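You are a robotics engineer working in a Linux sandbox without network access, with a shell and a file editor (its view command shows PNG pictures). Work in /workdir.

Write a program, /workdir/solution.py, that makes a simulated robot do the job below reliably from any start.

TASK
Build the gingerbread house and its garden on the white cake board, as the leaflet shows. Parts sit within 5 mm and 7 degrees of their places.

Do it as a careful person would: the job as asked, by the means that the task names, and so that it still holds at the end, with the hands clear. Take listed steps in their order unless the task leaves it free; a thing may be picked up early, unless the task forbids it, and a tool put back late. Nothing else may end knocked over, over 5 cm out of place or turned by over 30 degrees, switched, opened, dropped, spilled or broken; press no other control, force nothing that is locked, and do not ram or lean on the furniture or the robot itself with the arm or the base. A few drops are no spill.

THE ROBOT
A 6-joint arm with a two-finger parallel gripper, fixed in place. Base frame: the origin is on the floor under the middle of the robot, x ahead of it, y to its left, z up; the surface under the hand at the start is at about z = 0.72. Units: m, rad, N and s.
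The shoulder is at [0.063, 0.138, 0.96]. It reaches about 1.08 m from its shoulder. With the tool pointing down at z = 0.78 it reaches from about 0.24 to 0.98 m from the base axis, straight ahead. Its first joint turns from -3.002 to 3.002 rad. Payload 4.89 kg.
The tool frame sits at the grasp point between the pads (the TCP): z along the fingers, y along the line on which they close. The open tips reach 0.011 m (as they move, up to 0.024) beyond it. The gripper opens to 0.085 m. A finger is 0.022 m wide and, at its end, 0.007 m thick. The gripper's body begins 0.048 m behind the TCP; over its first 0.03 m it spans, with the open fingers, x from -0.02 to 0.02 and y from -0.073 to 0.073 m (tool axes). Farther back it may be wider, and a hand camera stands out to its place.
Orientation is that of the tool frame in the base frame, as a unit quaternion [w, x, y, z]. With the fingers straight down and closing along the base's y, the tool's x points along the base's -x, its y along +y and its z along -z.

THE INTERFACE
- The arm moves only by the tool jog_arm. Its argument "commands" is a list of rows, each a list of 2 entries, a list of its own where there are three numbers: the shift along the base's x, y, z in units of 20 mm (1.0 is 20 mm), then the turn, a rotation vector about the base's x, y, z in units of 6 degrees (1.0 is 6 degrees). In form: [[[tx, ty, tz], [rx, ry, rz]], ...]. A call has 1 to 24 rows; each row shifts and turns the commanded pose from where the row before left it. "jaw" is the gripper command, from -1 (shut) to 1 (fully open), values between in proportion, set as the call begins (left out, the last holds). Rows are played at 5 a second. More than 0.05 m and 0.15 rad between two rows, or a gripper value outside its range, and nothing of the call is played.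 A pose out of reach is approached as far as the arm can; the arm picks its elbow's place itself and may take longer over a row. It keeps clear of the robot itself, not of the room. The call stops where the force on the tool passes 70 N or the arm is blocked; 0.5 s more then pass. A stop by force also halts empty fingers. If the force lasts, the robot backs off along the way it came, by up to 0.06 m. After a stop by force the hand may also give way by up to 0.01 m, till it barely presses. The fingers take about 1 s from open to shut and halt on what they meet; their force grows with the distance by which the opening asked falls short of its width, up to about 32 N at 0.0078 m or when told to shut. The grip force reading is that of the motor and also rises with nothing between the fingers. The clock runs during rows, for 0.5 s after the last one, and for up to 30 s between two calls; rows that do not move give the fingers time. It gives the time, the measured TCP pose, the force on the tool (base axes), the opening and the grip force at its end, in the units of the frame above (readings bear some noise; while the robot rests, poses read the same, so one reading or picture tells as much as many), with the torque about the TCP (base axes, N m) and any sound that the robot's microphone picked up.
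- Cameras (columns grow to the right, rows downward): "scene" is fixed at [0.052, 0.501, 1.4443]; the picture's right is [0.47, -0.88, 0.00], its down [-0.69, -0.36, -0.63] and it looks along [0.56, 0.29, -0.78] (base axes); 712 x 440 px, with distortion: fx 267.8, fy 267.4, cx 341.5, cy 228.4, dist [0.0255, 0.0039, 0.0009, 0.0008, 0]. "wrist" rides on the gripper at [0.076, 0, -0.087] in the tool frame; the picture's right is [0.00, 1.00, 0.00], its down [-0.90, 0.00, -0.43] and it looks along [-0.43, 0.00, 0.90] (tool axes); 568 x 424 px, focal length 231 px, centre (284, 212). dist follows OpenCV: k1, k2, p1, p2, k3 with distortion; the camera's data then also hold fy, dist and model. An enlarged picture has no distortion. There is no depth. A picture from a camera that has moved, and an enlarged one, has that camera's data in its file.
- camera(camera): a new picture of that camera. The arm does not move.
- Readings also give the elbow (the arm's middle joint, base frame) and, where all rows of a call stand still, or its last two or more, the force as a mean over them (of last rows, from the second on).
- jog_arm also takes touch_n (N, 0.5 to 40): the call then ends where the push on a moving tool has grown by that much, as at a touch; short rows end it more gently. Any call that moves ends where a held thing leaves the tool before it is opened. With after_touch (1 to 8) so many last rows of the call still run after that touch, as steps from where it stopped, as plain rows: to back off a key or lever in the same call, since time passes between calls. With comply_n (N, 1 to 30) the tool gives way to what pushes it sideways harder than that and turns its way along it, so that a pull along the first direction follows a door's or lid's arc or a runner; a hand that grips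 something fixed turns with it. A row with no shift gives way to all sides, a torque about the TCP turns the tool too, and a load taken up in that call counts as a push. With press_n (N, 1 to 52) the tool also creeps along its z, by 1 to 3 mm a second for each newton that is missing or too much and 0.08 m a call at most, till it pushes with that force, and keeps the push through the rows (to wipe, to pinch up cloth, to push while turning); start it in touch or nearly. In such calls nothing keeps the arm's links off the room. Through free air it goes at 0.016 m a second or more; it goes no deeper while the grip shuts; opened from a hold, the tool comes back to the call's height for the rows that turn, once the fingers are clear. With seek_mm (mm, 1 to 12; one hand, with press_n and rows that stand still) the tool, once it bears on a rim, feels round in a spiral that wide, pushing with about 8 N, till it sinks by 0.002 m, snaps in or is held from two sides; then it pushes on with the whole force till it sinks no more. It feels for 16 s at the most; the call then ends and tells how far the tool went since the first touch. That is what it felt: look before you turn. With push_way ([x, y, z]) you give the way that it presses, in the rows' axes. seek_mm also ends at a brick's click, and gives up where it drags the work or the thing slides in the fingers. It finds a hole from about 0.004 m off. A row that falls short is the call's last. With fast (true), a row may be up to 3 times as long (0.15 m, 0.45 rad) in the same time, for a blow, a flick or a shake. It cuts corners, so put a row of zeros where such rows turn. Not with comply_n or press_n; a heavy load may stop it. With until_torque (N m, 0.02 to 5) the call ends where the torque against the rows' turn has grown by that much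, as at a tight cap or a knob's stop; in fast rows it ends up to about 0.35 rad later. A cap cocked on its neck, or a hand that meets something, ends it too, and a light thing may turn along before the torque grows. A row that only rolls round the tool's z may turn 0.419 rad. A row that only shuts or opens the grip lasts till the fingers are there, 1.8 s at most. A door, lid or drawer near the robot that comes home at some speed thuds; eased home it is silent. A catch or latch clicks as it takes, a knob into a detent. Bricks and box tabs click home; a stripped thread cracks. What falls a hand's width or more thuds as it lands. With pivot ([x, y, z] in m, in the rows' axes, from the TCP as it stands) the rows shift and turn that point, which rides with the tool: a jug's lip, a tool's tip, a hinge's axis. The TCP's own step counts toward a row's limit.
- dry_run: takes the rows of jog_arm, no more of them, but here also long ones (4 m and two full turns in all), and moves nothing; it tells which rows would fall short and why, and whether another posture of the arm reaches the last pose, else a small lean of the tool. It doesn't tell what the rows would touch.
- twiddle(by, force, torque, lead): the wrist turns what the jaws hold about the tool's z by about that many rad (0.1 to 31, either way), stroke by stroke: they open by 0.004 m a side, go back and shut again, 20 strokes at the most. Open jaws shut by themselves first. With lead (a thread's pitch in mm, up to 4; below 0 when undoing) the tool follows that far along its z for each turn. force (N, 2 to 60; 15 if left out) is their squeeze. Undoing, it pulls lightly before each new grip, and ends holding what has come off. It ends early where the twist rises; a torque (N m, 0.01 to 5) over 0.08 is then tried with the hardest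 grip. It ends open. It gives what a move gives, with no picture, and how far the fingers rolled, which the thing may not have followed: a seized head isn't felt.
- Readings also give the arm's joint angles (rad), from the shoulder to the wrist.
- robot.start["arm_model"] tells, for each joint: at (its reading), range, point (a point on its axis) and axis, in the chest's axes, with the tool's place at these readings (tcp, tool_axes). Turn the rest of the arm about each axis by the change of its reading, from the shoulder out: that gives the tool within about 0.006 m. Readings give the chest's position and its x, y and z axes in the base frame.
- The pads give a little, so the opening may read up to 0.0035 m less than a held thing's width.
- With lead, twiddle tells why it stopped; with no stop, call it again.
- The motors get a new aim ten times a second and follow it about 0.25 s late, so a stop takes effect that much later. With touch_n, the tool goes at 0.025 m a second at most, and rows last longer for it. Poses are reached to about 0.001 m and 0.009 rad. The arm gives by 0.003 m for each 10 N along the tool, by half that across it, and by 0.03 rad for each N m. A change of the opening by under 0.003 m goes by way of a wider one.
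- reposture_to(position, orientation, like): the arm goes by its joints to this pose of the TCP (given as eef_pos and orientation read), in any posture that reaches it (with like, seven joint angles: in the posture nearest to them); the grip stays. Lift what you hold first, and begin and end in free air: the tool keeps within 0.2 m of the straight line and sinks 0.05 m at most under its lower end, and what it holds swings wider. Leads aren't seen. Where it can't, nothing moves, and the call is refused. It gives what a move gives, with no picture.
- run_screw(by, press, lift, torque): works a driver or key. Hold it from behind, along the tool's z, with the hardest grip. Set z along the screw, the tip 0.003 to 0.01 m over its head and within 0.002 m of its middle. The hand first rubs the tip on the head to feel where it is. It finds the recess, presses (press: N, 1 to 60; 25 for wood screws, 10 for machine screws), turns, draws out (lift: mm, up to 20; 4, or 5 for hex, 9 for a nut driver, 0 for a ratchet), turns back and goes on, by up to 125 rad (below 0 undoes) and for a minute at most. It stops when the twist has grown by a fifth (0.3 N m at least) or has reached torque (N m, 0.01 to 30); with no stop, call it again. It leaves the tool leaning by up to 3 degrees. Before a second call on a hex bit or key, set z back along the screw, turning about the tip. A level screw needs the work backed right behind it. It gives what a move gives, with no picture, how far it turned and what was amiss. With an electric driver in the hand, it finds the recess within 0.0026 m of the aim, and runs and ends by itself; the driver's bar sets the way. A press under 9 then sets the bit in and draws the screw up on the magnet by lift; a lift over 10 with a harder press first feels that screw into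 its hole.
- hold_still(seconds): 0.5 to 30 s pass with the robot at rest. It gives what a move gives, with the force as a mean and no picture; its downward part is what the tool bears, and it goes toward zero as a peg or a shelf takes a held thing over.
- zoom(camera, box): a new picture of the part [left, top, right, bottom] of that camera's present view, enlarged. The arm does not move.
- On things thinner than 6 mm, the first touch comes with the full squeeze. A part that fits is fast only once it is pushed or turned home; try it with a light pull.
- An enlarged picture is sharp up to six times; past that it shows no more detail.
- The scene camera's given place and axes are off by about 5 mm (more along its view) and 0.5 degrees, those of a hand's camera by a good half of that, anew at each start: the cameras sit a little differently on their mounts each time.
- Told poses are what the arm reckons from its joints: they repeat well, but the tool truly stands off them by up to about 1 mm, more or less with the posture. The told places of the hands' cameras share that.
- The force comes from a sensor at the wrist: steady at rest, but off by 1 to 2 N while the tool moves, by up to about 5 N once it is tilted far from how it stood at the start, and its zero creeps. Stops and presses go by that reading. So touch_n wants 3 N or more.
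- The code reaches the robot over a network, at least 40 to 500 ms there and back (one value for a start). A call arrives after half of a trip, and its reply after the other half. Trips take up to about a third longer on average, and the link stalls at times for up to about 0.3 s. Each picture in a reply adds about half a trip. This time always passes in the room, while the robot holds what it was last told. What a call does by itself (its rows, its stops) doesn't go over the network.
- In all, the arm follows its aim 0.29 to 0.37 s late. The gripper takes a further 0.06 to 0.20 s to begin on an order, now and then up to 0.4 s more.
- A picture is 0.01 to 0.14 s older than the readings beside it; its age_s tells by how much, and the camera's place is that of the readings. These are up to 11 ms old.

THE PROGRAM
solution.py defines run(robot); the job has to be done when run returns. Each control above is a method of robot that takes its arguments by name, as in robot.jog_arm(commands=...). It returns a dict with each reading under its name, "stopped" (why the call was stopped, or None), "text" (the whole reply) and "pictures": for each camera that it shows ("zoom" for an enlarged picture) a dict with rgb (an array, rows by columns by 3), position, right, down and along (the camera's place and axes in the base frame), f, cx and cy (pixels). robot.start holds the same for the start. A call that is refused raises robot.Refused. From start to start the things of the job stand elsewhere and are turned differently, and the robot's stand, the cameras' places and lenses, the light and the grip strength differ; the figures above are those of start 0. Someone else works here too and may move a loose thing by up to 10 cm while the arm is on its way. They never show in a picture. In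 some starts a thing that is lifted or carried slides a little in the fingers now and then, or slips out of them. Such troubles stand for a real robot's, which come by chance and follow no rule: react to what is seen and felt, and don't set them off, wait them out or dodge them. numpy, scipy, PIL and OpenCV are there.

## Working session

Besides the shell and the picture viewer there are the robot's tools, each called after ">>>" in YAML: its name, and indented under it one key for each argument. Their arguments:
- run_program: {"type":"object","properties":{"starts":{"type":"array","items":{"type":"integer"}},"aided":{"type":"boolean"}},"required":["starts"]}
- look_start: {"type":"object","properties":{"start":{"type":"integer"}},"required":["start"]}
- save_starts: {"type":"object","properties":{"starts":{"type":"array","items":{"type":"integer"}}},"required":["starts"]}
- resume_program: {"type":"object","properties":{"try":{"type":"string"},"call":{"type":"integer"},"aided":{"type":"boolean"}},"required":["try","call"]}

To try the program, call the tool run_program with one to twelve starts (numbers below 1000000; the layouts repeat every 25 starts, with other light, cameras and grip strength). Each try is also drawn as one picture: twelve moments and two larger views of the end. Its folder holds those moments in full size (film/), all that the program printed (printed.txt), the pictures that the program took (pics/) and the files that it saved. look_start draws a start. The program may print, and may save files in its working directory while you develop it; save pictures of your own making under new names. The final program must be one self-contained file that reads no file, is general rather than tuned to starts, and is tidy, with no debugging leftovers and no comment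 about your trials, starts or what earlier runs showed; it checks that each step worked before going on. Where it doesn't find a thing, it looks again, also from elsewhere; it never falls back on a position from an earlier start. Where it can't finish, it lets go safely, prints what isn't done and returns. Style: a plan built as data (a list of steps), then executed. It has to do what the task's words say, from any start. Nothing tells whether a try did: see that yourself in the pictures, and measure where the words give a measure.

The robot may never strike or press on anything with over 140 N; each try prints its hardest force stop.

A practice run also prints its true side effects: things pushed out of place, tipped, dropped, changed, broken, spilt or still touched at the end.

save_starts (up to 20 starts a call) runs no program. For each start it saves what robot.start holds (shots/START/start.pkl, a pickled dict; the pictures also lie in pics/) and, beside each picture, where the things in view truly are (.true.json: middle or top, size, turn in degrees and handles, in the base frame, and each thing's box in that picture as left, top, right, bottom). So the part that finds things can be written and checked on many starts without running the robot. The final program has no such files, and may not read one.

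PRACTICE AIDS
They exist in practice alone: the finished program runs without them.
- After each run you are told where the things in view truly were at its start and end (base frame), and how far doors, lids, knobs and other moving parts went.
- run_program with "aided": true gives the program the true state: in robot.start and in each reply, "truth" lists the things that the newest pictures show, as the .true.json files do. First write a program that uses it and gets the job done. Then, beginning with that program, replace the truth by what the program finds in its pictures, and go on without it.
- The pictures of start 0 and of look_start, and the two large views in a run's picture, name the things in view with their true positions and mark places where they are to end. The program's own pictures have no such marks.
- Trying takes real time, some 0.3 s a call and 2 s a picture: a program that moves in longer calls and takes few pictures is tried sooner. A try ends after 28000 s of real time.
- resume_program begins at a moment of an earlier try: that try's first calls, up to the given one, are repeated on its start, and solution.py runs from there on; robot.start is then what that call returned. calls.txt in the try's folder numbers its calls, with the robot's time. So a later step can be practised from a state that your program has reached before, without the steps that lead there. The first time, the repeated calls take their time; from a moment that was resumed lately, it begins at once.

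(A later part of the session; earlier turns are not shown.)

```bash
cd /workdir; cat src/e_scene.py src/f_find.py
```

```text
# ---------------------------------------------------------------- what stands on the table

TABLE_TOP = 0.72


@dataclass(eq=False)
class Thing:
    shape: Shape
    pose: np.ndarray
    placed: bool = False

    @property
    def middle(self):
        return carry(self.pose, self.shape.body)

    @property
    def corners(self):
        return carry(self.pose, self.shape.corners)

    @property
    def upright(self):
        return self.pose[2, 2] > 0.9

    def gaps_to(self, other):
        return cKDTree(carry(other.pose, other.shape.cloud)).query(carry(self.pose, self.shape.sketch))[0]

    def squared(self):
        """The same thing; a round one that lies is spun so that its y is level."""
        if self.shape.round and not self.upright:
            self.pose = self.pose @ turn(0, 0, heading(self.pose[2, :2]))
        return self


def slab_gaps(thing, points):
    """How far points are from the box round a thing's first solid."""
    corners = thing.shape.solids[0].points
    beyond = abs(carry(inverse(thing.pose), points) - thing.shape.body) - np.ptp(corners, axis=0) / 2
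    return np.linalg.norm(np.maximum(beyond, 0), axis=-1) + np.minimum(beyond.max(-1), 0)


class Scene:
    """The table's height, the wall at its end, the boards and the leaflet (furniture), and the parts.

    Things that have not been found yet may stand up to clutter above the table.
    """

    def __init__(self):
        self.top, self.clutter, self.wall, self.furniture, self.parts = TABLE_TOP, LEAFLET.high, None, {}, []

    @property
    def board(self):
        return self.furniture[BOARD].pose

    @property
    def table(self):
        """A pose on the table under the cake board, with x along the row of boards and y away from the robot."""
        ahead = heading(self.board[:3, 3] - AXIS)
        if MAT in self.furniture:
            ahead += wrapped(4 * (heading(self.furniture[MAT].pose[:3, 1]) - ahead)) / 4
        return shift(*self.board[:2, 3], self.top) @ turn(0, 0, ahead - np.pi / 2)

    def missing(self, shape):
        return KIT[shape] - sum(part.shape is shape for part in self.parts)

    def loose(self, shape):
        return [part for part in self.parts if part.shape is shape and not part.placed]

    def admits(self, thing):
        """Whether such a part is missing, and no other is known to be where it is."""
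        return self.missing(thing.shape) and all((thing.gaps_to(part) < 4 * MM).mean() < 0.25 for part in self.parts)

    def move_board(self, pose):
        for part in self.parts:
            if part.placed:
                part.pose = pose @ inverse(self.board) @ part.pose
        self.furniture[BOARD] = Thing(BOARD, pose)

    def ground(self, points):
        """The height above the table of the surface under each point."""
        heights = np.zeros(np.shape(points)[:-1])
        for shape, thing in self.furniture.items():
            if shape is not LEAFLET:
                size = np.ptp(shape.solids[0].points, axis=0)
                over = (abs(carry(inverse(thing.pose), points)[..., :2]) < size[:2] / 2).all(-1)
                heights = np.where(over, size[2], heights)
        return heights

    def hidden(self, view, but=None):
        """The pixels that the hand, the leaflet and the known parts take up; for one part, those that may mask it."""
        mask, eye = view.blank(), view.pose[:3, 3]
        for thing in self.parts:
            behind = but and np.linalg.norm(thing.corners - eye, axis=1).min() > np.linalg.norm(but.middle - eye)
            if thing is not but and not (behind and thing.shape.colour != but.shape.colour):
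                view.silhouette(thing.shape.solids, thing.pose, mask)
        mask = cv2.dilate(mask, np.ones((5, 5), np.uint8))
        leaflet = self.furniture.get(LEAFLET)
        if leaflet and not (but and carry(inverse(leaflet.pose), but.middle)[1] < 0):
            view.silhouette(LEAFLET.solids, leaflet.pose, mask)
        return mask | view.hand


class Obstacles:
    """Measures how much room the robot has among the things of a scene."""

    def __init__(self, scene, but=None):
        self.scene = scene
        clouds = [carry(part.pose, part.shape.cloud) for part in scene.parts if part is not but]
        clouds += [carry(thing.pose, cloud) for thing in scene.furniture.values() for cloud in thing.shape.clouds[1:]]
        self.tree = cKDTree(np.vstack(clouds + [np.zeros((1, 3))]))

    def gaps(self, points, limit=0.1):
        gaps = self.tree.query(points, distance_upper_bound=limit)[0]
        gaps = np.minimum(gaps, points[:, 2] - self.scene.top)
        for thing in self.scene.furniture.values():
            gaps = np.minimum(gaps, slab_gaps(thing, points) - (8 * MM if thing.shape is LEAFLET else 0))
        if self.scene.wall is not None:
            gaps = np.minimum(gaps, -carry(inverse(self.scene.wall), points)[:, 0] - 5 * MM)
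        return gaps

    def masked(self, thing, eye):
        """How much of a thing other things hide from an eye, from 0 to 1."""
        points = carry(thing.pose, thing.shape.sketch[:24])
        points = points[self.gaps(points, 0.01) > 3 * MM]
        rays = points[:, None] + unit(eye - points)[:, None] * np.arange(0.005, 0.15, 0.004)[:, None]
        return (self.gaps(rays.reshape(-1, 3), 0.01) < 2.5 * MM).reshape(rays.shape[:2]).any(1).sum() / max(len(points), 1)

    def room(self, tool, opening, load=None, floor=0.0):
        """The least gap round the robot at a pose, with a load (points in the tool's frame); -1 out of reach.

        All that is lower than floor above the table counts as taken.
        """
        joints = joints_for(tool)
        if joints is None:
            return -1.0
        hand, chain = hand_balls(round(opening, 3)), skeleton(joints)[1]
        if load is not None:
            hand = np.vstack([hand, np.c_[load, np.zeros(len(load))]])
        centres, small = carry(tool, hand[:, :3]), hand[:, 3] < 15 * MM
        forearm = np.linspace(chain[1], chain[2], 9)
        links = np.vstack([forearm, np.linspace(chain[2], chain[3], 4), np.linspace(chain[3], chain[4], 3)])
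        itself = np.linalg.norm(centres[~small, None] - forearm, axis=2).min(1) - hand[~small, 3] - 0.045
        column = np.linalg.norm(np.vstack([centres, chain[3:]])[:, :2] - AXIS[:2], axis=1) - 0.2
        return min((self.gaps(centres[small], 0.04) - hand[small, 3]).min(), itself.min(), column.min(),
                   (self.gaps(centres[~small]) - hand[~small, 3]).min(), self.gaps(links).min() - 0.06,
                   (centres[:, 2] - hand[:, 3]).min() - self.scene.top - max(floor, self.scene.clutter))

    def clear(self, poses, opening, load=None, margin=0.0, floor=0.0):
        return all(self.room(pose, opening, load, floor) > margin for pose in poses[::5] + poses)

    def lift_to_clear(self, shape, pose):
        """How far a part has to be raised from a pose to stand free of everything."""
        points = carry(pose, shape.cloud)
        lifts = np.arange(0.15, -MM, -MM)
        return next((lift for lift in lifts if self.gaps(points + lift * UP, 0.01).min() < 1.5 * MM), 0.0)

    def route(self, start, end, opening, load=None):
        """Poses that lead from start to end well clear of everything, over the top if need be; or None."""
        low = min(self.room(start, opening, load), self.room(end, opening, load), 0.014) - 2 * MM
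        near = np.linalg.norm(step_between(start, end) / slack_of(130, 40)) < 1
        if near and low > 4 * MM and self.clear(line(start, end, 0.01), opening, load, low):
            return line(start, end, 0.025)
        for height in np.arange(0.12, 0.42, 0.03):
            up, over = (raised(pose, self.scene.top + height) for pose in (start, end))
            if (self.clear(sweep(up, over, 0.015, 0.08), opening, load, 0.012, 0.07)
                    and self.clear(line(start, up, 0.01) + line(over, end, 0.01), opening, load, min(low, 4 * MM))):
                return ((line(start, up, 0.025) if up is not start else []) + sweep(up, over)
                        + (line(over, end, 0.025) if over is not end else []))
        return None


def raised(pose, height):
    """The pose lifted to a height, and drawn in as far as the arm's reach then demands."""
    if pose[2, 3] >= height:
        return pose
    inward = -level(heading(pose[:3, 3] - AXIS))
    options = [moved(pose, (height - pose[2, 3]) * UP + 0.02 * k * inward) for k in range(12)]
    return next((option for option in options if joints_for(option) is not None), options[0])


# ---------------------------------------------------------------- searching pictures for things

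class Field:
    """How strongly pictures show a colour at the points over a level patch of the table."""

    def __init__(self, views, colour, patch, half, step, hidden=None, ground=None):
        self.step, self.layers, self.slices = step, {}, {}
        self.unknown = {"pale": 0.5, "white": 0.5, "dark": 0.1}.get(colour, 0.2)
        self.size = tuple(int(2 * length / step) + 1 for length in half)
        self.corner = patch @ shift(-half[0], -half[1], 0)
        self.images = {}
        for view in views:
            scale = view.scale(view.on_plane(view.size / 2, patch[2, 3]))
            weight = 1 - (hidden[view] if hidden else view.hand).astype(np.float32)
            image = np.dstack([view.shows(colour, scale) * weight, weight]) * np.float32(scale * MM)
            self.images[view] = cv2.GaussianBlur(image, (0, 0), max(0.4 * step * scale, 0.3))
        cells = np.stack(np.meshgrid(*map(np.arange, self.size), [0]), -1)[:, :, 0]
        self.places = carry(self.corner, cells * step)
        self.floors = np.round(ground(self.places) / step).astype(int) if ground else np.zeros(cells.shape[:2], int)

    def slice(self, height):
        if height not in self.slices:
            total = np.zeros(self.size[::-1] + (2,), np.float32)
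            for view, image in self.images.items():
                local = inverse(view.pose) @ self.corner
                lens = np.array([[view.f, 0, view.centre[0] - 0.5], [0, view.f, view.centre[1] - 0.5], [0, 0, 1]])
                plane = np.c_[local[:3, :2] * self.step, local[:3, 3] + local[:3, 2] * height * self.step]
                total += cv2.warpPerspective(image, lens @ plane, self.size, flags=cv2.INTER_LINEAR | cv2.WARP_INVERSE_MAP)
            self.slices[height] = (total[..., 0] + 0.05 * self.unknown) / (total[..., 1] + 0.05)
        return self.slices[height]

    def layer(self, height):
        """The values so many steps above the ground."""
        if height not in self.layers:
            self.layers[height] = sum(self.slice(height + floor) * (self.floors == floor)
                                      for floor in np.unique(self.floors)).astype(np.float32)
        return self.layers[height]

    def scan(self, inside, outside, yaws, count=1, allowed=True, apart=0.012):
        """The best level poses for a pattern of points that should show the colour and points that should not."""
        points = np.vstack([inside, outside])
        weights = np.r_[np.full(len(inside), 1 / len(inside)), np.full(len(outside), -1 / len(outside))]
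        pad = int(np.linalg.norm(points[:, :2], axis=1).max() / self.step) + 2
        heights = np.round(points[:, 2] / self.step).astype(int)
        layers = {k: np.pad(self.layer(k), pad, constant_values=self.unknown) for k in set(heights)}
        wide, deep = self.size
        best, best_yaw = np.full((deep, wide), -1, np.float32), np.zeros((deep, wide), np.float32)
        for yaw in yaws:
            cells = np.round(carry(turn(0, 0, yaw), points)[:, :2] / self.step).astype(int) + pad
            total = np.zeros((deep, wide), np.float32)
            for (i, j), k, weight in zip(cells, heights, weights):
                cv2.scaleAdd(layers[k][j:j + deep, i:i + wide], weight, total, total)
            best_yaw[total > best] = yaw
            best = np.maximum(best, total)
        best = np.where(allowed, best, -1).astype(np.float32)
        rows, columns = np.nonzero(best == cv2.dilate(best, np.ones((2 * int(apart / self.step) + 1,) * 2, np.uint8)))
        peaks = [(rows[k], columns[k]) for k in np.argsort(-best[rows, columns])[:count]]
        return [(best[j, i], self.corner @ shift(*self.step * np.array([i, j, self.floors[j, i]])) @ turn(0, 0, best_yaw[j, i]))
                for j, i in peaks]


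def along(outline, gap, z=0.0):
    """Points all round an outline (mm), in metres."""
    sides = zip(outline, np.roll(outline, -1, 0))
    points = np.vstack([np.linspace(a, b, int(np.linalg.norm(b - a) / gap) + 1, endpoint=False) for a, b in sides])
    return np.c_[points, np.full(len(points), z)] * MM


def patch_at(point, z):
    return shift(point[0], point[1], z)


def find_board(views, near, span, yaws):
    """The cake board by the pattern of its slots, within span of a point of its top; or None."""
    field = Field(views, "dark", patch_at(near, near[2]), (span + 0.17, span + 0.17), 3 * MM)
    slots = np.vstack([along(inset(slot, 3.3), 12) for slot in SLOTS])
    plain = np.vstack([along(inset(slot, -6), 16) for slot in SLOTS] + [along(inset(BOARD_EDGE, 8), 30)])
    plain = plain[cKDTree(slots).query(plain)[0] > 8 * MM]
    allowed = np.linalg.norm(field.places - near, axis=2) < span
    fits = [fit_board(pose, views, slack_of(5, (1, 1, 3)), (3, 3, 1.5, 0.7))
            for score, pose in field.scan(scattered(slots, 50), scattered(plain, 70), yaws, 3, allowed) if score > 0.15]
    return max((found for found in fits if found.good(0.55, 40)), key=lambda found: found.count, default=None)


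def white_of(board, views):
    spots = carry(board, along(inset(BOARD_EDGE, 9), 10))
    tints = [tint_of(view.read(cv2.blur(view.rgb, (5, 5)), view.project(spots)[None])[0][
                         view.at(view.hand, view.project(spots)) == 0]) for view in views]
    return np.median(np.vstack(tints), axis=0)


def calibrate(lens, sightings):
    """Sets the camera's seat so that all views agree on the board; returns its pose. sightings: view -> board's pose."""
    marks = [m for view, pose in sightings.items() for m in board_marks(view, pose, 2.5, view.hand)]
    first, units = next(iter(sightings.values())), slack_of(3, 0.3)

    def misfits(steps):
        lens.seat = nudged(np.eye(4), steps[:6] * units)
        board = nudged(first, steps[6:] * units)
        return np.concatenate([0.15 * m.weights * m.errors(board) for m in marks] + [0.3 * steps[:6], steps[9:11]])

    steps = least_squares(misfits, np.zeros(12)).x
    steps = least_squares(misfits, steps, loss="soft_l1", f_scale=0.1).x
    misfits(steps)
    return nudged(first, steps[6:] * units)


def find_tray(shape, scene, views, hidden):
    """A parts board by its outline and by the dark grooves between its rails; or None."""
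    patch = patch_at(scene.board[:3, 3], scene.top + TRAY_THICK)
    grooves = down_the_middle(GROOVES[shape], 12) + RAIL_HIGH / 2 * UP
    ridges = np.vstack([grooves + (0, side, 0) for side in (-8 * MM, 8 * MM)]) + RAIL_HIGH / 2 * UP
    yaws = [quarter * np.pi / 2 + lean * DEG for quarter in range(4) for lean in (-2, 0, 2)]
    best, most = None, 0.03
    for colour in ("mat",) if shape is MAT else ("white", "pale"):
        field = Field(views, colour, patch, (0.7, 0.7), 6 * MM, hidden)
        free = (np.linalg.norm(field.places - patch[:3, 3], axis=2) < 0.5) & (scene.ground(field.places) == 0)
        for _, pose in field.scan(*(along(inset(TRAY_EDGE, by), 20) for by in (7, -8)), np.arange(0, np.pi, 3 * DEG), 4, free, 0.05):
            dark = Field(views, "dark", pose, (0.15, 0.15), 2 * MM, hidden)
            score, pose = dark.scan(grooves, ridges, yaws, 1, np.linalg.norm(dark.places - pose[:3, 3], axis=2) < 12 * MM)[0]
            found = fit_shape(shape, pose, views, slack_of((10, 10, 0.3), (0.1, 0.1, 3)), (14, 8, 4, 2), hidden)
            if found.good(0.35, 60) and score * found.share > most:
                best, most = Thing(shape, found.pose), score * found.share
    return best


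def landmarks(first, second):
    """The points in space at which two views show the same mark."""
    sift, found = cv2.SIFT_create(contrastThreshold=0.02), []
    for view in (first, second):
        grey = np.clip(view.rgb.mean(2) * 110 / np.median(view.rgb[view.hand == 0]), 0, 255).astype(np.uint8)
        found.append(sift.detectAndCompute(grey, 1 - view.hand))
    pairs = cv2.BFMatcher(crossCheck=True).match(found[0][1], found[1][1])
    pixels = np.array([(found[0][0][pair.queryIdx].pt, found[1][0][pair.trainIdx].pt) for pair in pairs]) + 0.25
    a, b = first.rays(pixels[:, 0]), second.rays(pixels[:, 1])
    between, normal = second.pose[:3, 3] - first.pose[:3, 3], np.cross(a, b)
    depth = (np.cross(between, b) * normal).sum(1) / (normal ** 2).sum(1)
    return (first.pose[:3, 3] + depth[:, None] * a)[(abs(unit(normal) @ between) < 3 * MM) & (depth > 0)]


def find_leaflet(scene, views):
    """The leaflet by its print: the only marks that lie in a leaning plane behind the cake board."""
    patch = patch_at(scene.board[:3, 3], scene.top) @ turn(0, 0, heading(scene.board[:3, 3] - AXIS) - np.pi / 2)
    points = carry(inverse(patch), np.vstack([landmarks(*pair) for pair in combinations(views, 2)]))
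    points = points[(abs(points - (0, 0.35, 0.15)) < (0.5, 0.3, 0.13)).all(1)]
    best, on_it = None, points[:0]
    for yaw in np.arange(-45, 45) * DEG:
        plane = turn(0, 0, yaw) @ turn(-LEAFLET_LEAN, 0, 0)
        depths = points @ plane[:3, 1]
        for near in abs(depths[:, None] - depths[::4]).T < 5 * MM:
            if near.sum() > len(on_it):
                best, on_it = plane, points[near]
    if len(on_it) < 25:
        return None
    local = carry(inverse(best), on_it)
    depth = local[:, 1].mean() + 2 * MM
    across = np.sort(local[:, 0])
    counts = np.searchsorted(across, across + 0.41) - np.arange(len(across))
    middle = (across[counts.argmax()] + across[counts.argmax() + counts.max() - 1]) / 2
    return Thing(LEAFLET, patch @ best @ shift(middle, depth, depth * np.tan(LEAFLET_LEAN)))


def find_wall(scene, views, hidden):
    """Where the table top ends beyond the pink board, as a pose whose x points into the wall."""
    mat = scene.furniture[MAT].pose
    outward = heading(mat[:3, 3] - scene.board[:3, 3])
    yaw = min((heading(mat[:3, 0]) + k * np.pi / 2 for k in range(4)), key=lambda angle: abs(wrapped(angle - outward)))
    patch = patch_at(mat[:3, 3], scene.top) @ turn(0, 0, yaw)
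    field = Field(views, "pale", patch @ shift(0.4, 0, 0), (0.3, 0.3), 4 * MM, hidden)
    beyond = np.array([(x, y, 0) for x in (0.005, 0.012, 0.02) for y in np.linspace(-0.16, 0.16, 17)])
    ahead = carry(inverse(patch), field.places)
    score, pose = field.scan(beyond, beyond * (-1, 1, 1), np.arange(-6, 7) * DEG, 1, (ahead[..., 0] > 0.15) & (abs(ahead[..., 1]) < 0.005))[0]
    return pose if score > 0.04 else None


@lru_cache(maxsize=None)
def pattern(shape, rest):
    """The colour that a resting shape shows from above, points on that part of it, and points in the air round it."""
    pose = resting(shape, RESTS[shape][rest][0])
    solid = int(shape is CHIMNEY and rest == 0)
    cloud = carry(pose, shape.clouds[solid])
    body = cloud.mean(0) + 0.85 * (cloud - cloud.mean(0))
    planes = ConvexHull(carry(pose, shape.solids[solid].points)).equations
    box = np.stack(np.meshgrid(*[np.arange(a - 0.016, b + 0.017, 3 * MM) for a, b in zip(body.min(0), body.max(0))]), -1)
    box = box.reshape(-1, 3)
    outside = (box @ planes[:, :3].T + planes[:, 3]).max(1)
    abreast = (box[:, 2] > max(cloud[:, 2].min(), 0)) & (box[:, 2] < body[:, 2].max() + (1 if solid else 8) * MM)
    count = 20 if shape.radius < 0.015 or shape is LOLLIPOP else 40
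    return shape.solids[solid].colour, scattered(body, count), scattered(box[abreast & (abs(outside - 6 * MM) < 2 * MM)], count)


def with_stick(pose, views, hidden):
    """A lollipop's pose with its ball fitted, and turned to where the pictures show its stick."""
    def marker(view, trial, reach):
        return outline_marks(view, LOLLIPOP.solids[:1], trial, reach, hidden[view])

    about = frame(origin=carry(pose, LOLLIPOP.body))
    ball = carry(fit(pose, views, marker, slack_of(5, 0.01), np.array([5, 2.5, 1]) * MM, about).pose, LOLLIPOP.body)
    ways = np.array([np.cos(rise) * level(bearing) + np.sin(rise) * UP for rise in np.arange(-32, 21, 4) * DEG
                     for bearing in np.arange(0, 360, 3) * DEG])
    points = ball + ways[:, None] * np.linspace(16, 58, 15)[:, None] * MM
    total, seen = 0, 0
    for view in views:
        width, pixels = view.scale(ball) * MM, view.project(points)
        logs = np.log(cv2.GaussianBlur(view.rgb, (0, 0), max(width, 0.5)) + 5)
        aside = unit(pixels[:, -1:] - pixels[:, :1])[..., ::-1] * [-1, 1] * 5.5 * width
        ridge = np.minimum(*[(view.read(logs, pixels) - view.read(logs, pixels + k * aside))[..., 1:].mean(-1) for k in (-1, 1)])
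        shown = (view.at(hidden[view], pixels) == 0) & (np.linalg.norm(pixels - view.project(ball), axis=-1) > 14 * width)
        total, seen = total + (np.clip(ridge, -0.1, 0.3) * shown).sum(1), seen + shown.sum(1)
    return frame(origin=ball) @ swing(UP, -ways[(total / (seen + 10)).argmax()]) @ shift(*-LOLLIPOP.body)


def floor_under(scene, thing):
    """The height below which a standing part is hidden by the rails or the slot that it stands in."""
    ground = scene.ground(thing.middle)
    if ground > TRAY_THICK:
        return scene.top + ground + (MM if thing.upright else -0.01)
    return scene.top + ground + RAIL_HIGH + 3 * MM if thing.shape.flat and thing.upright else -np.inf


def refit(scene, thing, views, slack, reaches, hidden=None):
    """A fit of the thing to pictures, and a merit from 0 to 1: outline found, times body in the right colour."""
    shape, floor = thing.shape, floor_under(scene, thing)
    hidden = hidden or {view: scene.hidden(view, thing) for view in views}
    found = fit_shape(shape, thing.pose, views, slack, reaches, hidden, floor, frame(origin=thing.middle))
    body = carry(found.pose, shape.body + 0.8 * (scattered(shape.clouds[0], 60) - shape.body))
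    fills = [np.zeros(0)]
    for view in views:
        pixels = view.project(body[body[:, 2] > floor])
        pixels = pixels[view.at(view.silhouette(shape.solids[1:], found.pose, hidden[view].copy()), pixels) == 0]
        if len(pixels):
            colours = view.read(cv2.blur(view.rgb, (3, 3)), pixels[None])[0]
            fills.append(softly(view.lens.kinship(colours, shape.colour) + 0.05, 0.04))
    fills = np.concatenate(fills)
    fill = min(fills.sum() / (len(fills) + 2) / (0.7 if shape.flat or shape is ROOF else 0.85), 1)
    return found, found.share * fill * found.count / (found.count + 4)


def candidates(scene, shape, views, patch, half, step, count):
    """Things of a shape that the pictures may show over a patch, each with its merit."""
    hidden = {view: scene.hidden(view) for view in views}
    fields = {colour: Field(views, colour, patch, half, step, hidden, scene.ground)
              for colour in {pattern(shape, rest)[0] for rest in range(len(RESTS[shape]))}}
    for rest, (tipped, period) in enumerate(RESTS[shape]):
        colour, inside, outside = pattern(shape, rest)
        field, apart = fields[colour], max(0.012, 0.4 * shape.radius)
        yaws = np.arange(0, period, (7.5 if shape.radius > 0.03 else 15) * DEG) if period and shape is not LOLLIPOP else [0]
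        peaks = field.scan(inside, outside, yaws, count, apart=apart)
        for tray in (tray for tray in GROOVES if tray in scene.furniture and shape.flat and rest == 0):
            local = inverse(patch) @ scene.furniture[tray].pose
            grooves = cKDTree(carry(patch @ local, down_the_middle(GROOVES[tray], 3))[:, :2])
            peaks += field.scan(inside, outside, [heading(local[:3, 0])], count, grooves.query(field.places[..., :2])[0] < 5 * MM, apart)
        for score, place in peaks:
            thing = Thing(shape, place @ resting(shape, tipped))
            near = [view for view in views if view.holds(thing.middle)]
            if score > 0.1 and near:
                if shape is LOLLIPOP:
                    thing.pose = with_stick(thing.pose, near, hidden)
                found, merit = refit(scene, thing, near, slack_of((5, 5, 3), (3, 3, 12)), (5, 4, 2, 1, 0.6), hidden)
                yield merit, Thing(shape, found.pose)


def search(scene, views, patch, half, step, least):
    """Adds to the scene those of its missing parts that the pictures surely show over a patch.

    Returns the points at which they may show others, the likeliest first.
    """
    finds = []
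    for sure in (0.75, least):
        finds = sorted((find for shape in KIT if scene.missing(shape)
                        for find in candidates(scene, shape, views, patch, half, step, 2 * scene.missing(shape) + 2)),
                       key=lambda find: -find[0] - 2 * find[1].shape.radius)
        for merit, thing in finds:
            if merit > sure and scene.admits(thing):
                scene.parts.append(thing.squared())
    return [thing.middle for merit, thing in finds if merit > 0.3 and scene.admits(thing)]
```

```bash
cd /workdir; cat src/g_look.py src/h_grasp.py
```

```text
# ---------------------------------------------------------------- looking round

def disc(middle, radius):
    return middle + np.c_[circle(radius, corners=8), np.zeros(8)]


class Surveyor:
    """Moves the hand about and keeps the scene up to date."""

    def __init__(self, robot):
        self.arm, self.scene = Arm(robot), Scene()
        self.fixed_camera = robot.start["pictures"]["scene"]

    def travel(self, pose, load=None):
        route = Obstacles(self.scene).route(self.arm.aim, pose, self.arm.opening, load)
        if route is None:
            raise Trouble("no free way")
        if self.arm.follow(route):
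            raise Trouble(self.arm.stopped)
        self.arm.trim()

    def look(self, point, radius=None, distance=0.4, bearing=None, dip=60 * DEG, thing=None):
        """A view of a point, enlarged to hold that radius: as nearly from the asked side as room and sight allow."""
        bearing = heading(point - AXIS) if bearing is None else bearing
        obstacles, others, options = Obstacles(self.scene), Obstacles(self.scene, thing), []
        for aside, steeper, farther in product((0, 20, -20, 45, -45, 75, -75, 110, -110), (0, -12, 12, 24), (1, 1.2, 1.5)):
            pose = looking(point, distance * farther, bearing + aside * DEG, dip + steeper * DEG)
            cost = abs(aside) / 45 + abs(steeper) / 15 + (farther - 1) * 4
            if thing and joints_for(pose) is not None:
                cost += 6 * others.masked(thing, carry(pose, CAMERA[:3, 3]))
                cost += 3 * thing.shape.flat * thing.upright * (1 - abs(level(bearing + aside * DEG) @ thing.pose[:3, 1]))
            options.append((cost, pose))
        for _, pose in sorted(options, key=lambda option: option[0]):
            if (min(obstacles.room(pose, opening, floor=0.05) for opening in (FULL_OPENING, self.arm.opening)) > 0.02
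                    and obstacles.route(self.arm.aim, pose, self.arm.opening)):
                self.travel(pose)
                if self.arm.opening < FULL_OPENING - 5 * MM:
                    self.arm.grip(FULL_OPENING)
                if radius is None:
                    return self.arm.picture()
                return self.arm.picture(np.vstack([disc(point, radius), thing.corners if thing else point]))
        raise Trouble("no place to look from")

    def looks(self, *requests):
        """The views for those of the requests (arguments of look) that can be had."""
        views = []
        for request in requests:
            with suppress(Trouble):
                views.append(self.look(*request))
        return views

    def first_sight_of_board(self):
        """Wide views, beginning where the fixed camera points, until one shows the cake board."""
        eye, along = np.array(self.fixed_camera["position"]), np.array(self.fixed_camera["along"])
        facing = heading(self.arm.pose[:3, 3] - AXIS)
        facing += np.clip(wrapped(heading(eye + along * (TABLE_TOP - eye[2]) / along[2] - AXIS) - facing), -30 * DEG, 30 * DEG)
        for aside, reach in ((0, 0.6), (20, 0.6), (-20, 0.6), (0, 0.75), (45, 0.6), (-35, 0.6), (75, 0.6)):
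            point = AXIS + reach * level(facing + aside * DEG) + (TABLE_TOP + BOARD_THICK) * UP
            views = self.looks((point, None, 0.55, None, 65 * DEG))
            found = views and find_board(views, point, 0.5, np.arange(0, 360, 4) * DEG)
            if found:
                return found.pose
        raise Trouble("the cake board is not in sight")

    def survey(self):
        """Finds the cake board, calibrates the camera on it, and finds the furniture and the parts."""
        scene, lens = self.scene, self.arm.lens
        scene.move_board(self.first_sight_of_board())
        middle = scene.board[:3, 3]
        ahead = heading(middle - AXIS)
        behind = frame(origin=middle) @ turn(0, 0, ahead - np.pi / 2)
        wide = self.looks(*[(carry(behind, (x, 0.16, 0)), None, 0.61, ahead, 52 * DEG) for x in (-0.2, 0, 0.2)])
        scene.move_board(fit_board(scene.board, wide, slack_of(5, (0.1, 0.1, 3)), (3, 1.5, 1)).pose)
        self.furnish(wide)
        scene.clutter = TRAY_THICK + GABLE.high + 0.01
        close = self.looks(*[(middle, 0.14, 0.28, ahead + aside * DEG, dip * DEG)
                             for aside, dip in ((60, 50), (30, 80), (0, 48), (-30, 80), (-60, 50))])
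        sightings = {view: self.sight_board(view) for view in close}
        sightings = {view: found.pose for view, found in sightings.items() if found}
        if len(sightings) < 3:
            raise Trouble("the cake board does not show well enough")
        board = calibrate(lens, sightings)
        scene.move_board(frame(origin=board[:3, 3]) @ turn(0, 0, heading(board[:3, 0])))
        scene.top = board[2, 3] - BOARD_THICK
        self.furnish(wide)
        for x, bearing in ((-0.25, 10), (0.25, -10), (0, 0)):
            if len(scene.furniture) < 4 or scene.wall is None:
                wide += self.looks((carry(behind, (x, 0.05, 0)), 0.33, 0.52, ahead + bearing * DEG, 65 * DEG))
                self.furnish(wide)
        self.find_parts()
        scene.clutter = 0.0

    def sight_board(self, view):
        """The cake board in one view, even if it has been moved; or None."""
        hidden = {view: self.scene.hidden(view)}
        found = fit_board(self.scene.board, [view], slack_of(4, (0.3, 0.3, 1)), (5, 3, 1.5, 0.7), hidden)
        if found.good(0.55, 25):
            return found
        return find_board([view], self.scene.board[:3, 3], 0.13, np.arange(0, 360, 3) * DEG)

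    def furnish(self, views):
        """Finds the leaflet, the two parts boards and the wall in wide views."""
        scene = self.scene
        self.arm.lens.white = white_of(scene.board, views)
        scene.furniture = {BOARD: scene.furniture[BOARD]}
        hidden = {view: view.silhouette(BOARD.solids, scene.board, view.hand.copy()) for view in views}
        for shape in (LEAFLET, MAT, RACK):
            thing = find_leaflet(scene, views) if shape is LEAFLET else find_tray(shape, scene, views, hidden)
            if thing:
                scene.furniture[shape] = thing
                for view in views:
                    view.silhouette(shape.solids, thing.pose, hidden[view])
        scene.wall = find_wall(scene, views, hidden) if MAT in scene.furniture else None

    def find_parts(self):
        scene, table = self.scene, self.scene.table
        ahead = heading(table[:3, 1])
        stations = [(-0.3, 0.0, 25, 52), (-0.3, 0.0, -12, 50), (0.0, -0.06, 0, 68), (0.25, -0.04, -10, 62),
                    (0.42, -0.04, -35, 62), (0.44, 0.2, -20, 56), (0.2, 0.2, 5, 60)]
        views = self.looks(*[(carry(table, (x, y, 0.02)), 0.2, 0.43, ahead + aside * DEG, dip * DEG) for x, y, aside, dip in stations])
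        self.hunt(search(scene, views, table @ shift(0.05, 0.07, 0), (0.6, 0.36), 3 * MM, 0.6), KIT)

    def hunt(self, leads, shapes):
        """Looks closely at the leads, and then all over the table, till no part of those shapes is missing."""
        scene, tried = self.scene, []
        table = carry(scene.table, [(x, y, 0) for y in (-0.12, 0.06, 0.24) for x in (0.48, 0.3, 0.12, -0.06, -0.24, -0.42)])
        queue = [(point, 0.08) for point in leads[:6]] + [(point, 0.14) for point in table]
        while queue and any(scene.missing(shape) for shape in shapes):
            point, radius = queue.pop(0)
            if radius < 0.1 and any(np.linalg.norm(point - other) < 0.03 for other in tried):
                continue
            tried += [point] * (radius < 0.1)
            queue = [(lead, 0.08) for lead in self.search_round(point, radius)[:2] if len(tried) < 14] + queue

    def search_round(self, point, radius):
        """Looks at a spot from two sides for missing parts; returns the doubtful finds."""
        point, ahead = np.r_[point[:2], self.scene.top + 0.02], heading(point - AXIS)
        views = self.looks(*[(point, radius, 0.16 + 1.2 * radius, ahead + aside * DEG, 55 * DEG) for aside in (30, -30)])
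        return search(self.scene, views, patch_at(point, self.scene.top), (radius + 0.08,) * 2, 2.5 * MM, 0.52)

    def sight(self, thing, slack=slack_of(4, 5), least=0.5):
        """Looks at a part from one side, if need be from two more, and mends its pose; returns the views, or None."""
        ahead = heading(thing.middle - AXIS)
        for aside, dip in ((0, 50), (55, 62), (-55, 62)):
            view = self.look(thing.middle, thing.shape.radius + 0.035, 0.19 + thing.shape.radius / 2, ahead + aside * DEG, dip * DEG, thing)
            found, merit = refit(self.scene, thing, [view], slack, (5, 3, 1.5, 0.6))
            if merit > least:
                thing.pose = found.pose
                return [view]
            if merit < 0.1 and found.share < 0.3 and not thing.placed:
                break
        return None


# ---------------------------------------------------------------- choosing grasps

@dataclass(eq=False)
class Pinch:
    """Where the pads may bear on a part (mm)."""
    spots: list             # points midway between the pads that they should cover
    ways: list              # the directions along which they may close
    width: float
    squeeze: float          # the jaws are asked for so much less than the width: a light grip, as biscuits snap
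    spare: float = 12       # they open so much wider to come and go
    floor: float = -99      # the fingertips stay above this height of the part
    play: float = 0.7       # degrees by which the part may sit askew between the pads
    cost: float = 0

    def __post_init__(self):
        self.spots, self.floor = np.array(self.spots, float) * MM, self.floor * MM
        self.shut, self.open, self.width = (self.width - self.squeeze) * MM, (self.width + self.spare) * MM, self.width * MM
        self.axes = [frame(np.column_stack([np.cross(way, down), way, down])) @ turn(0, angle, 0)
                     for way in self.ways for down in [unit(np.cross(way, np.cross(way, UP)))]
                     for angle in np.arange(-180, 180, 10) * DEG]


ACROSS_X, ACROSS_Y = ([level(angle), -level(angle)] for angle in (0, np.pi / 2))
ALL_ROUND = [level(angle) for angle in np.arange(0, 360, 15) * DEG]


def by_the_faces(shape, depth):
    low = shape.high / MM - depth
    return Pinch([(x, 0, low + z) for x in (-6, 0, 6) for z in (3, 8, 13)], ACROSS_Y, 6, 2, 6)


PINCHES = {
    GABLE: [by_the_faces(GABLE, 40)], WALL: [by_the_faces(WALL, 22)], FENCE: [by_the_faces(FENCE, 20)],
    FOOT: [by_the_faces(FOOT, 30)], TIP: [by_the_faces(TIP, 18)],
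    ROOF: [Pinch([(0, 0, z) for z in range(10, 17)], ALL_ROUND, 18, 3.5, floor=7.5, play=2)],
    CHIMNEY: [Pinch([(x, 0, z) for x in (-5, 0, 5) for z in (22, 27, 32)], ACROSS_Y, 22.4, 2.4),
              Pinch([(0, y, z) for y in (-3, 0, 3) for z in (22, 27, 32)], ACROSS_X, 33.9, 2.4, cost=0.3)],
    LOLLIPOP: [Pinch(np.vstack([np.eye(3), -np.eye(3)]) * 2.5 + BALL_AT * UP, ALL_ROUND, 23, 3.5, 10, play=4)],
    **{shape: [Pinch([(0, 0, z) for z in range(7, 13)], ALL_ROUND, 17.8, 2.8, 10, play=2)] for shape in GUMDROPS.values()},
}


@dataclass
class Transfer:
    """A way to take a part from where it is to a goal."""
    pinch: Pinch
    hold: np.ndarray        # the tool's pose in the part's frame
    goal: np.ndarray        # the part's pose at the end
    cost: float


PAD_PLACES = np.array([(aside, 0, depth) for aside in np.arange(-9, 10, 1.5) for depth in np.arange(0, 17, 0.75)]) * MM


def pads_on(pinch, axes, poses, obstacles):
    """The hold with those axes that covers the spots best, the fingertips staying free at all of the part's poses."""
    reach, middle = tip_reach(pinch.width), pinch.spots.mean(0)
    spots = (pinch.spots - middle) @ axes[:3, :3] - PAD_PLACES[:, None]
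    cover = np.clip(np.minimum(11 * MM - abs(spots[..., 0]), -spots[..., 2]) / (2.5 * MM), 0, 1).mean(1)
    costs = 4 * (1 - cover) + 12 * abs(PAD_PLACES[:, 0]) + 8 * PAD_PLACES[:, 2]
    tips = np.array([(x * 11 * MM, side * y, 0) for x in (-1, 0, 1) for side in (-1, 1)
                     for y in (pinch.width / 2, pinch.open / 2 + 7 * MM)])
    tips = middle + (PAD_PLACES[:, None] + tips) @ axes[:3, :3].T
    gaps = np.min([obstacles.gaps(carry(pose, tips).reshape(-1, 3), 0.01).reshape(len(tips), -1).min(1) for pose in poses], 0)
    costs = costs + 150 * np.maximum(3 * MM - gaps, 0)
    costs[(gaps < 1.3 * MM) | (tips[..., 2].min(1) < pinch.floor) | (cover < 0.5)] = np.inf
    best = costs.argmin()
    return frame(axes[:3, :3], middle + axes[:3, :3] @ (PAD_PLACES[best] - reach * UP)), costs[best]


def stand_off(shape, transfer):
    """How far the tool draws back along its z to have the fingertips well clear of the part."""
    corners = carry(inverse(transfer.hold), shape.cloud)
    between = corners[(abs(corners[:, 0]) < 0.02) & (abs(corners[:, 1]) < transfer.pinch.open / 2 + 0.015)]
    return tip_reach(transfer.pinch.width) - between[:, 2].min() + 0.012


def strain(tool):
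    """A cost for leaning the tool and for coming near the arm's limits; inf out of reach."""
    lean = angle_between(tool[:3, 2], -UP)
    joints = joints_for(tool) if lean < 72 * DEG else None
    if joints is None:
        return np.inf
    margin = np.minimum(joints - JOINT_RANGE[:, 0], JOINT_RANGE[:, 1] - joints)
    return (lean / (45 * DEG)) ** 2 + 3 * np.maximum(0.35 - margin, 0).sum() + 0.04 * abs(joints[5])


def best_transfer(scene, thing, goal, patience=250):
    """The cheapest way to take a part to a goal in one grasp, or None."""
    shape, options = thing.shape, []
    for pinch in PINCHES[shape]:
        for axes in pinch.axes:
            rough = frame(axes[:3, :3], pinch.spots.mean(0) - 0.015 * axes[:3, 2])
            tool = thing.pose @ rough
            cost = strain(tool) + 6 * tool[2, 1] ** 2 if abs(tool[2, 1]) < 0.45 and tool[2, 2] < -0.3 else np.inf
            cost += pinch.cost + (3 if shape.round else 0.3) * max(goal[2, :3] @ axes[:3, 0], 0)
            if cost < np.inf:
                options += [(cost + strain(goal @ spin @ rough), pinch, axes, goal @ spin) for spin in spins(shape)]
    everything, others, best = Obstacles(scene), Obstacles(scene, thing), None
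    lifts, hopeless = [others.lift_to_clear(shape, pose) + 0.012 for pose in (thing.pose, goal)], set()
    for cost, pinch, axes, end in sorted(options, key=lambda option: option[0]):
        if not patience or cost >= (best.cost if best else np.inf):
            break
        if id(axes) in hopeless:
            continue
        patience -= 1
        hold, fit_cost = pads_on(pinch, axes, (thing.pose, end), others)
        transfer = Transfer(pinch, hold, end, cost + fit_cost)
        if fit_cost == np.inf:
            hopeless |= {id(axes)} if pads_on(pinch, axes, (thing.pose,), others)[1] == np.inf or shape.round and end[2, 2] > 0.9 else set()
            continue
        back, rooms = shift(0, 0, -stand_off(shape, transfer)), []
        for pose, lift, obstacles in zip((thing.pose, end), lifts, (everything, others)):
            tool = pose @ hold
            rooms += [min([obstacles.room(step, pinch.open) for step in [tool] + line(tool, tool @ back, 0.012)]
                          + [others.room(step, pinch.width) for step in [tool] + line(tool, moved(tool, (lift + 0.02) * UP), 0.015)])]
            if rooms[-1] < 0.8 * MM:
                hopeless |= {id(axes)} if len(rooms) == 1 else set()
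                break
            transfer.cost += 100 * max(3 * MM - rooms[-1], 0) + 30 * max(0.016 - obstacles.room(tool @ back, pinch.open), 0)
        else:
            best = transfer if best is None or transfer.cost < best.cost else best
    return best


def parking_places(scene, thing, rest):
    """Poses in which a part could rest so on the pink board, with room all round; the handiest first."""
    if MAT not in scene.furniture:
        return []
    shape, mat, obstacles = thing.shape, scene.furniture[MAT].pose, Obstacles(scene, thing)
    tipped, period = RESTS[shape][rest]
    places = []
    for yaw in np.arange(0, period, 45 * DEG) if period else [0]:
        lying = turn(0, 0, yaw) @ resting(shape, tipped)
        points, options = carry(lying, shape.sketch[:50]), []
        for x, y in product(np.arange(-0.09, 0.091, 0.02), np.arange(-0.1, 0.061, 0.02)):
            if (abs(points[:, :2] + (x, y)) < (0.125, 0.135)).all():
                gap = obstacles.tree.query(carry(mat, points + (x, y, 0)), distance_upper_bound=0.06)[0].min()
                options += [(min(gap, 0.06) - 0.05 * np.hypot(x + 0.02, y + 0.03), mat @ shift(x, y, 0) @ lying)] * bool(gap > 0.012)
        places += sorted(options, key=lambda option: -option[0])[:1]
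    return [pose for _, pose in sorted(places, key=lambda place: -place[0])]


def next_transfer(scene, thing, goal, stops=2):
    """The first transfer on a way to the goal with at most so many stops on the pink board; or None."""
    direct = best_transfer(scene, thing, goal, 250 if stops else 60)
    if direct or not stops:
        return direct
    start = thing.pose
    for further in range(stops):
        for place in (place for rest in range(len(RESTS[thing.shape])) for place in parking_places(scene, thing, rest)):
            first = best_transfer(scene, thing, place, 80)
            if first:
                thing.pose = place
                onward = next_transfer(scene, thing.squared(), goal, further)
                thing.pose = start
                if onward:
                    return first
    return None
```

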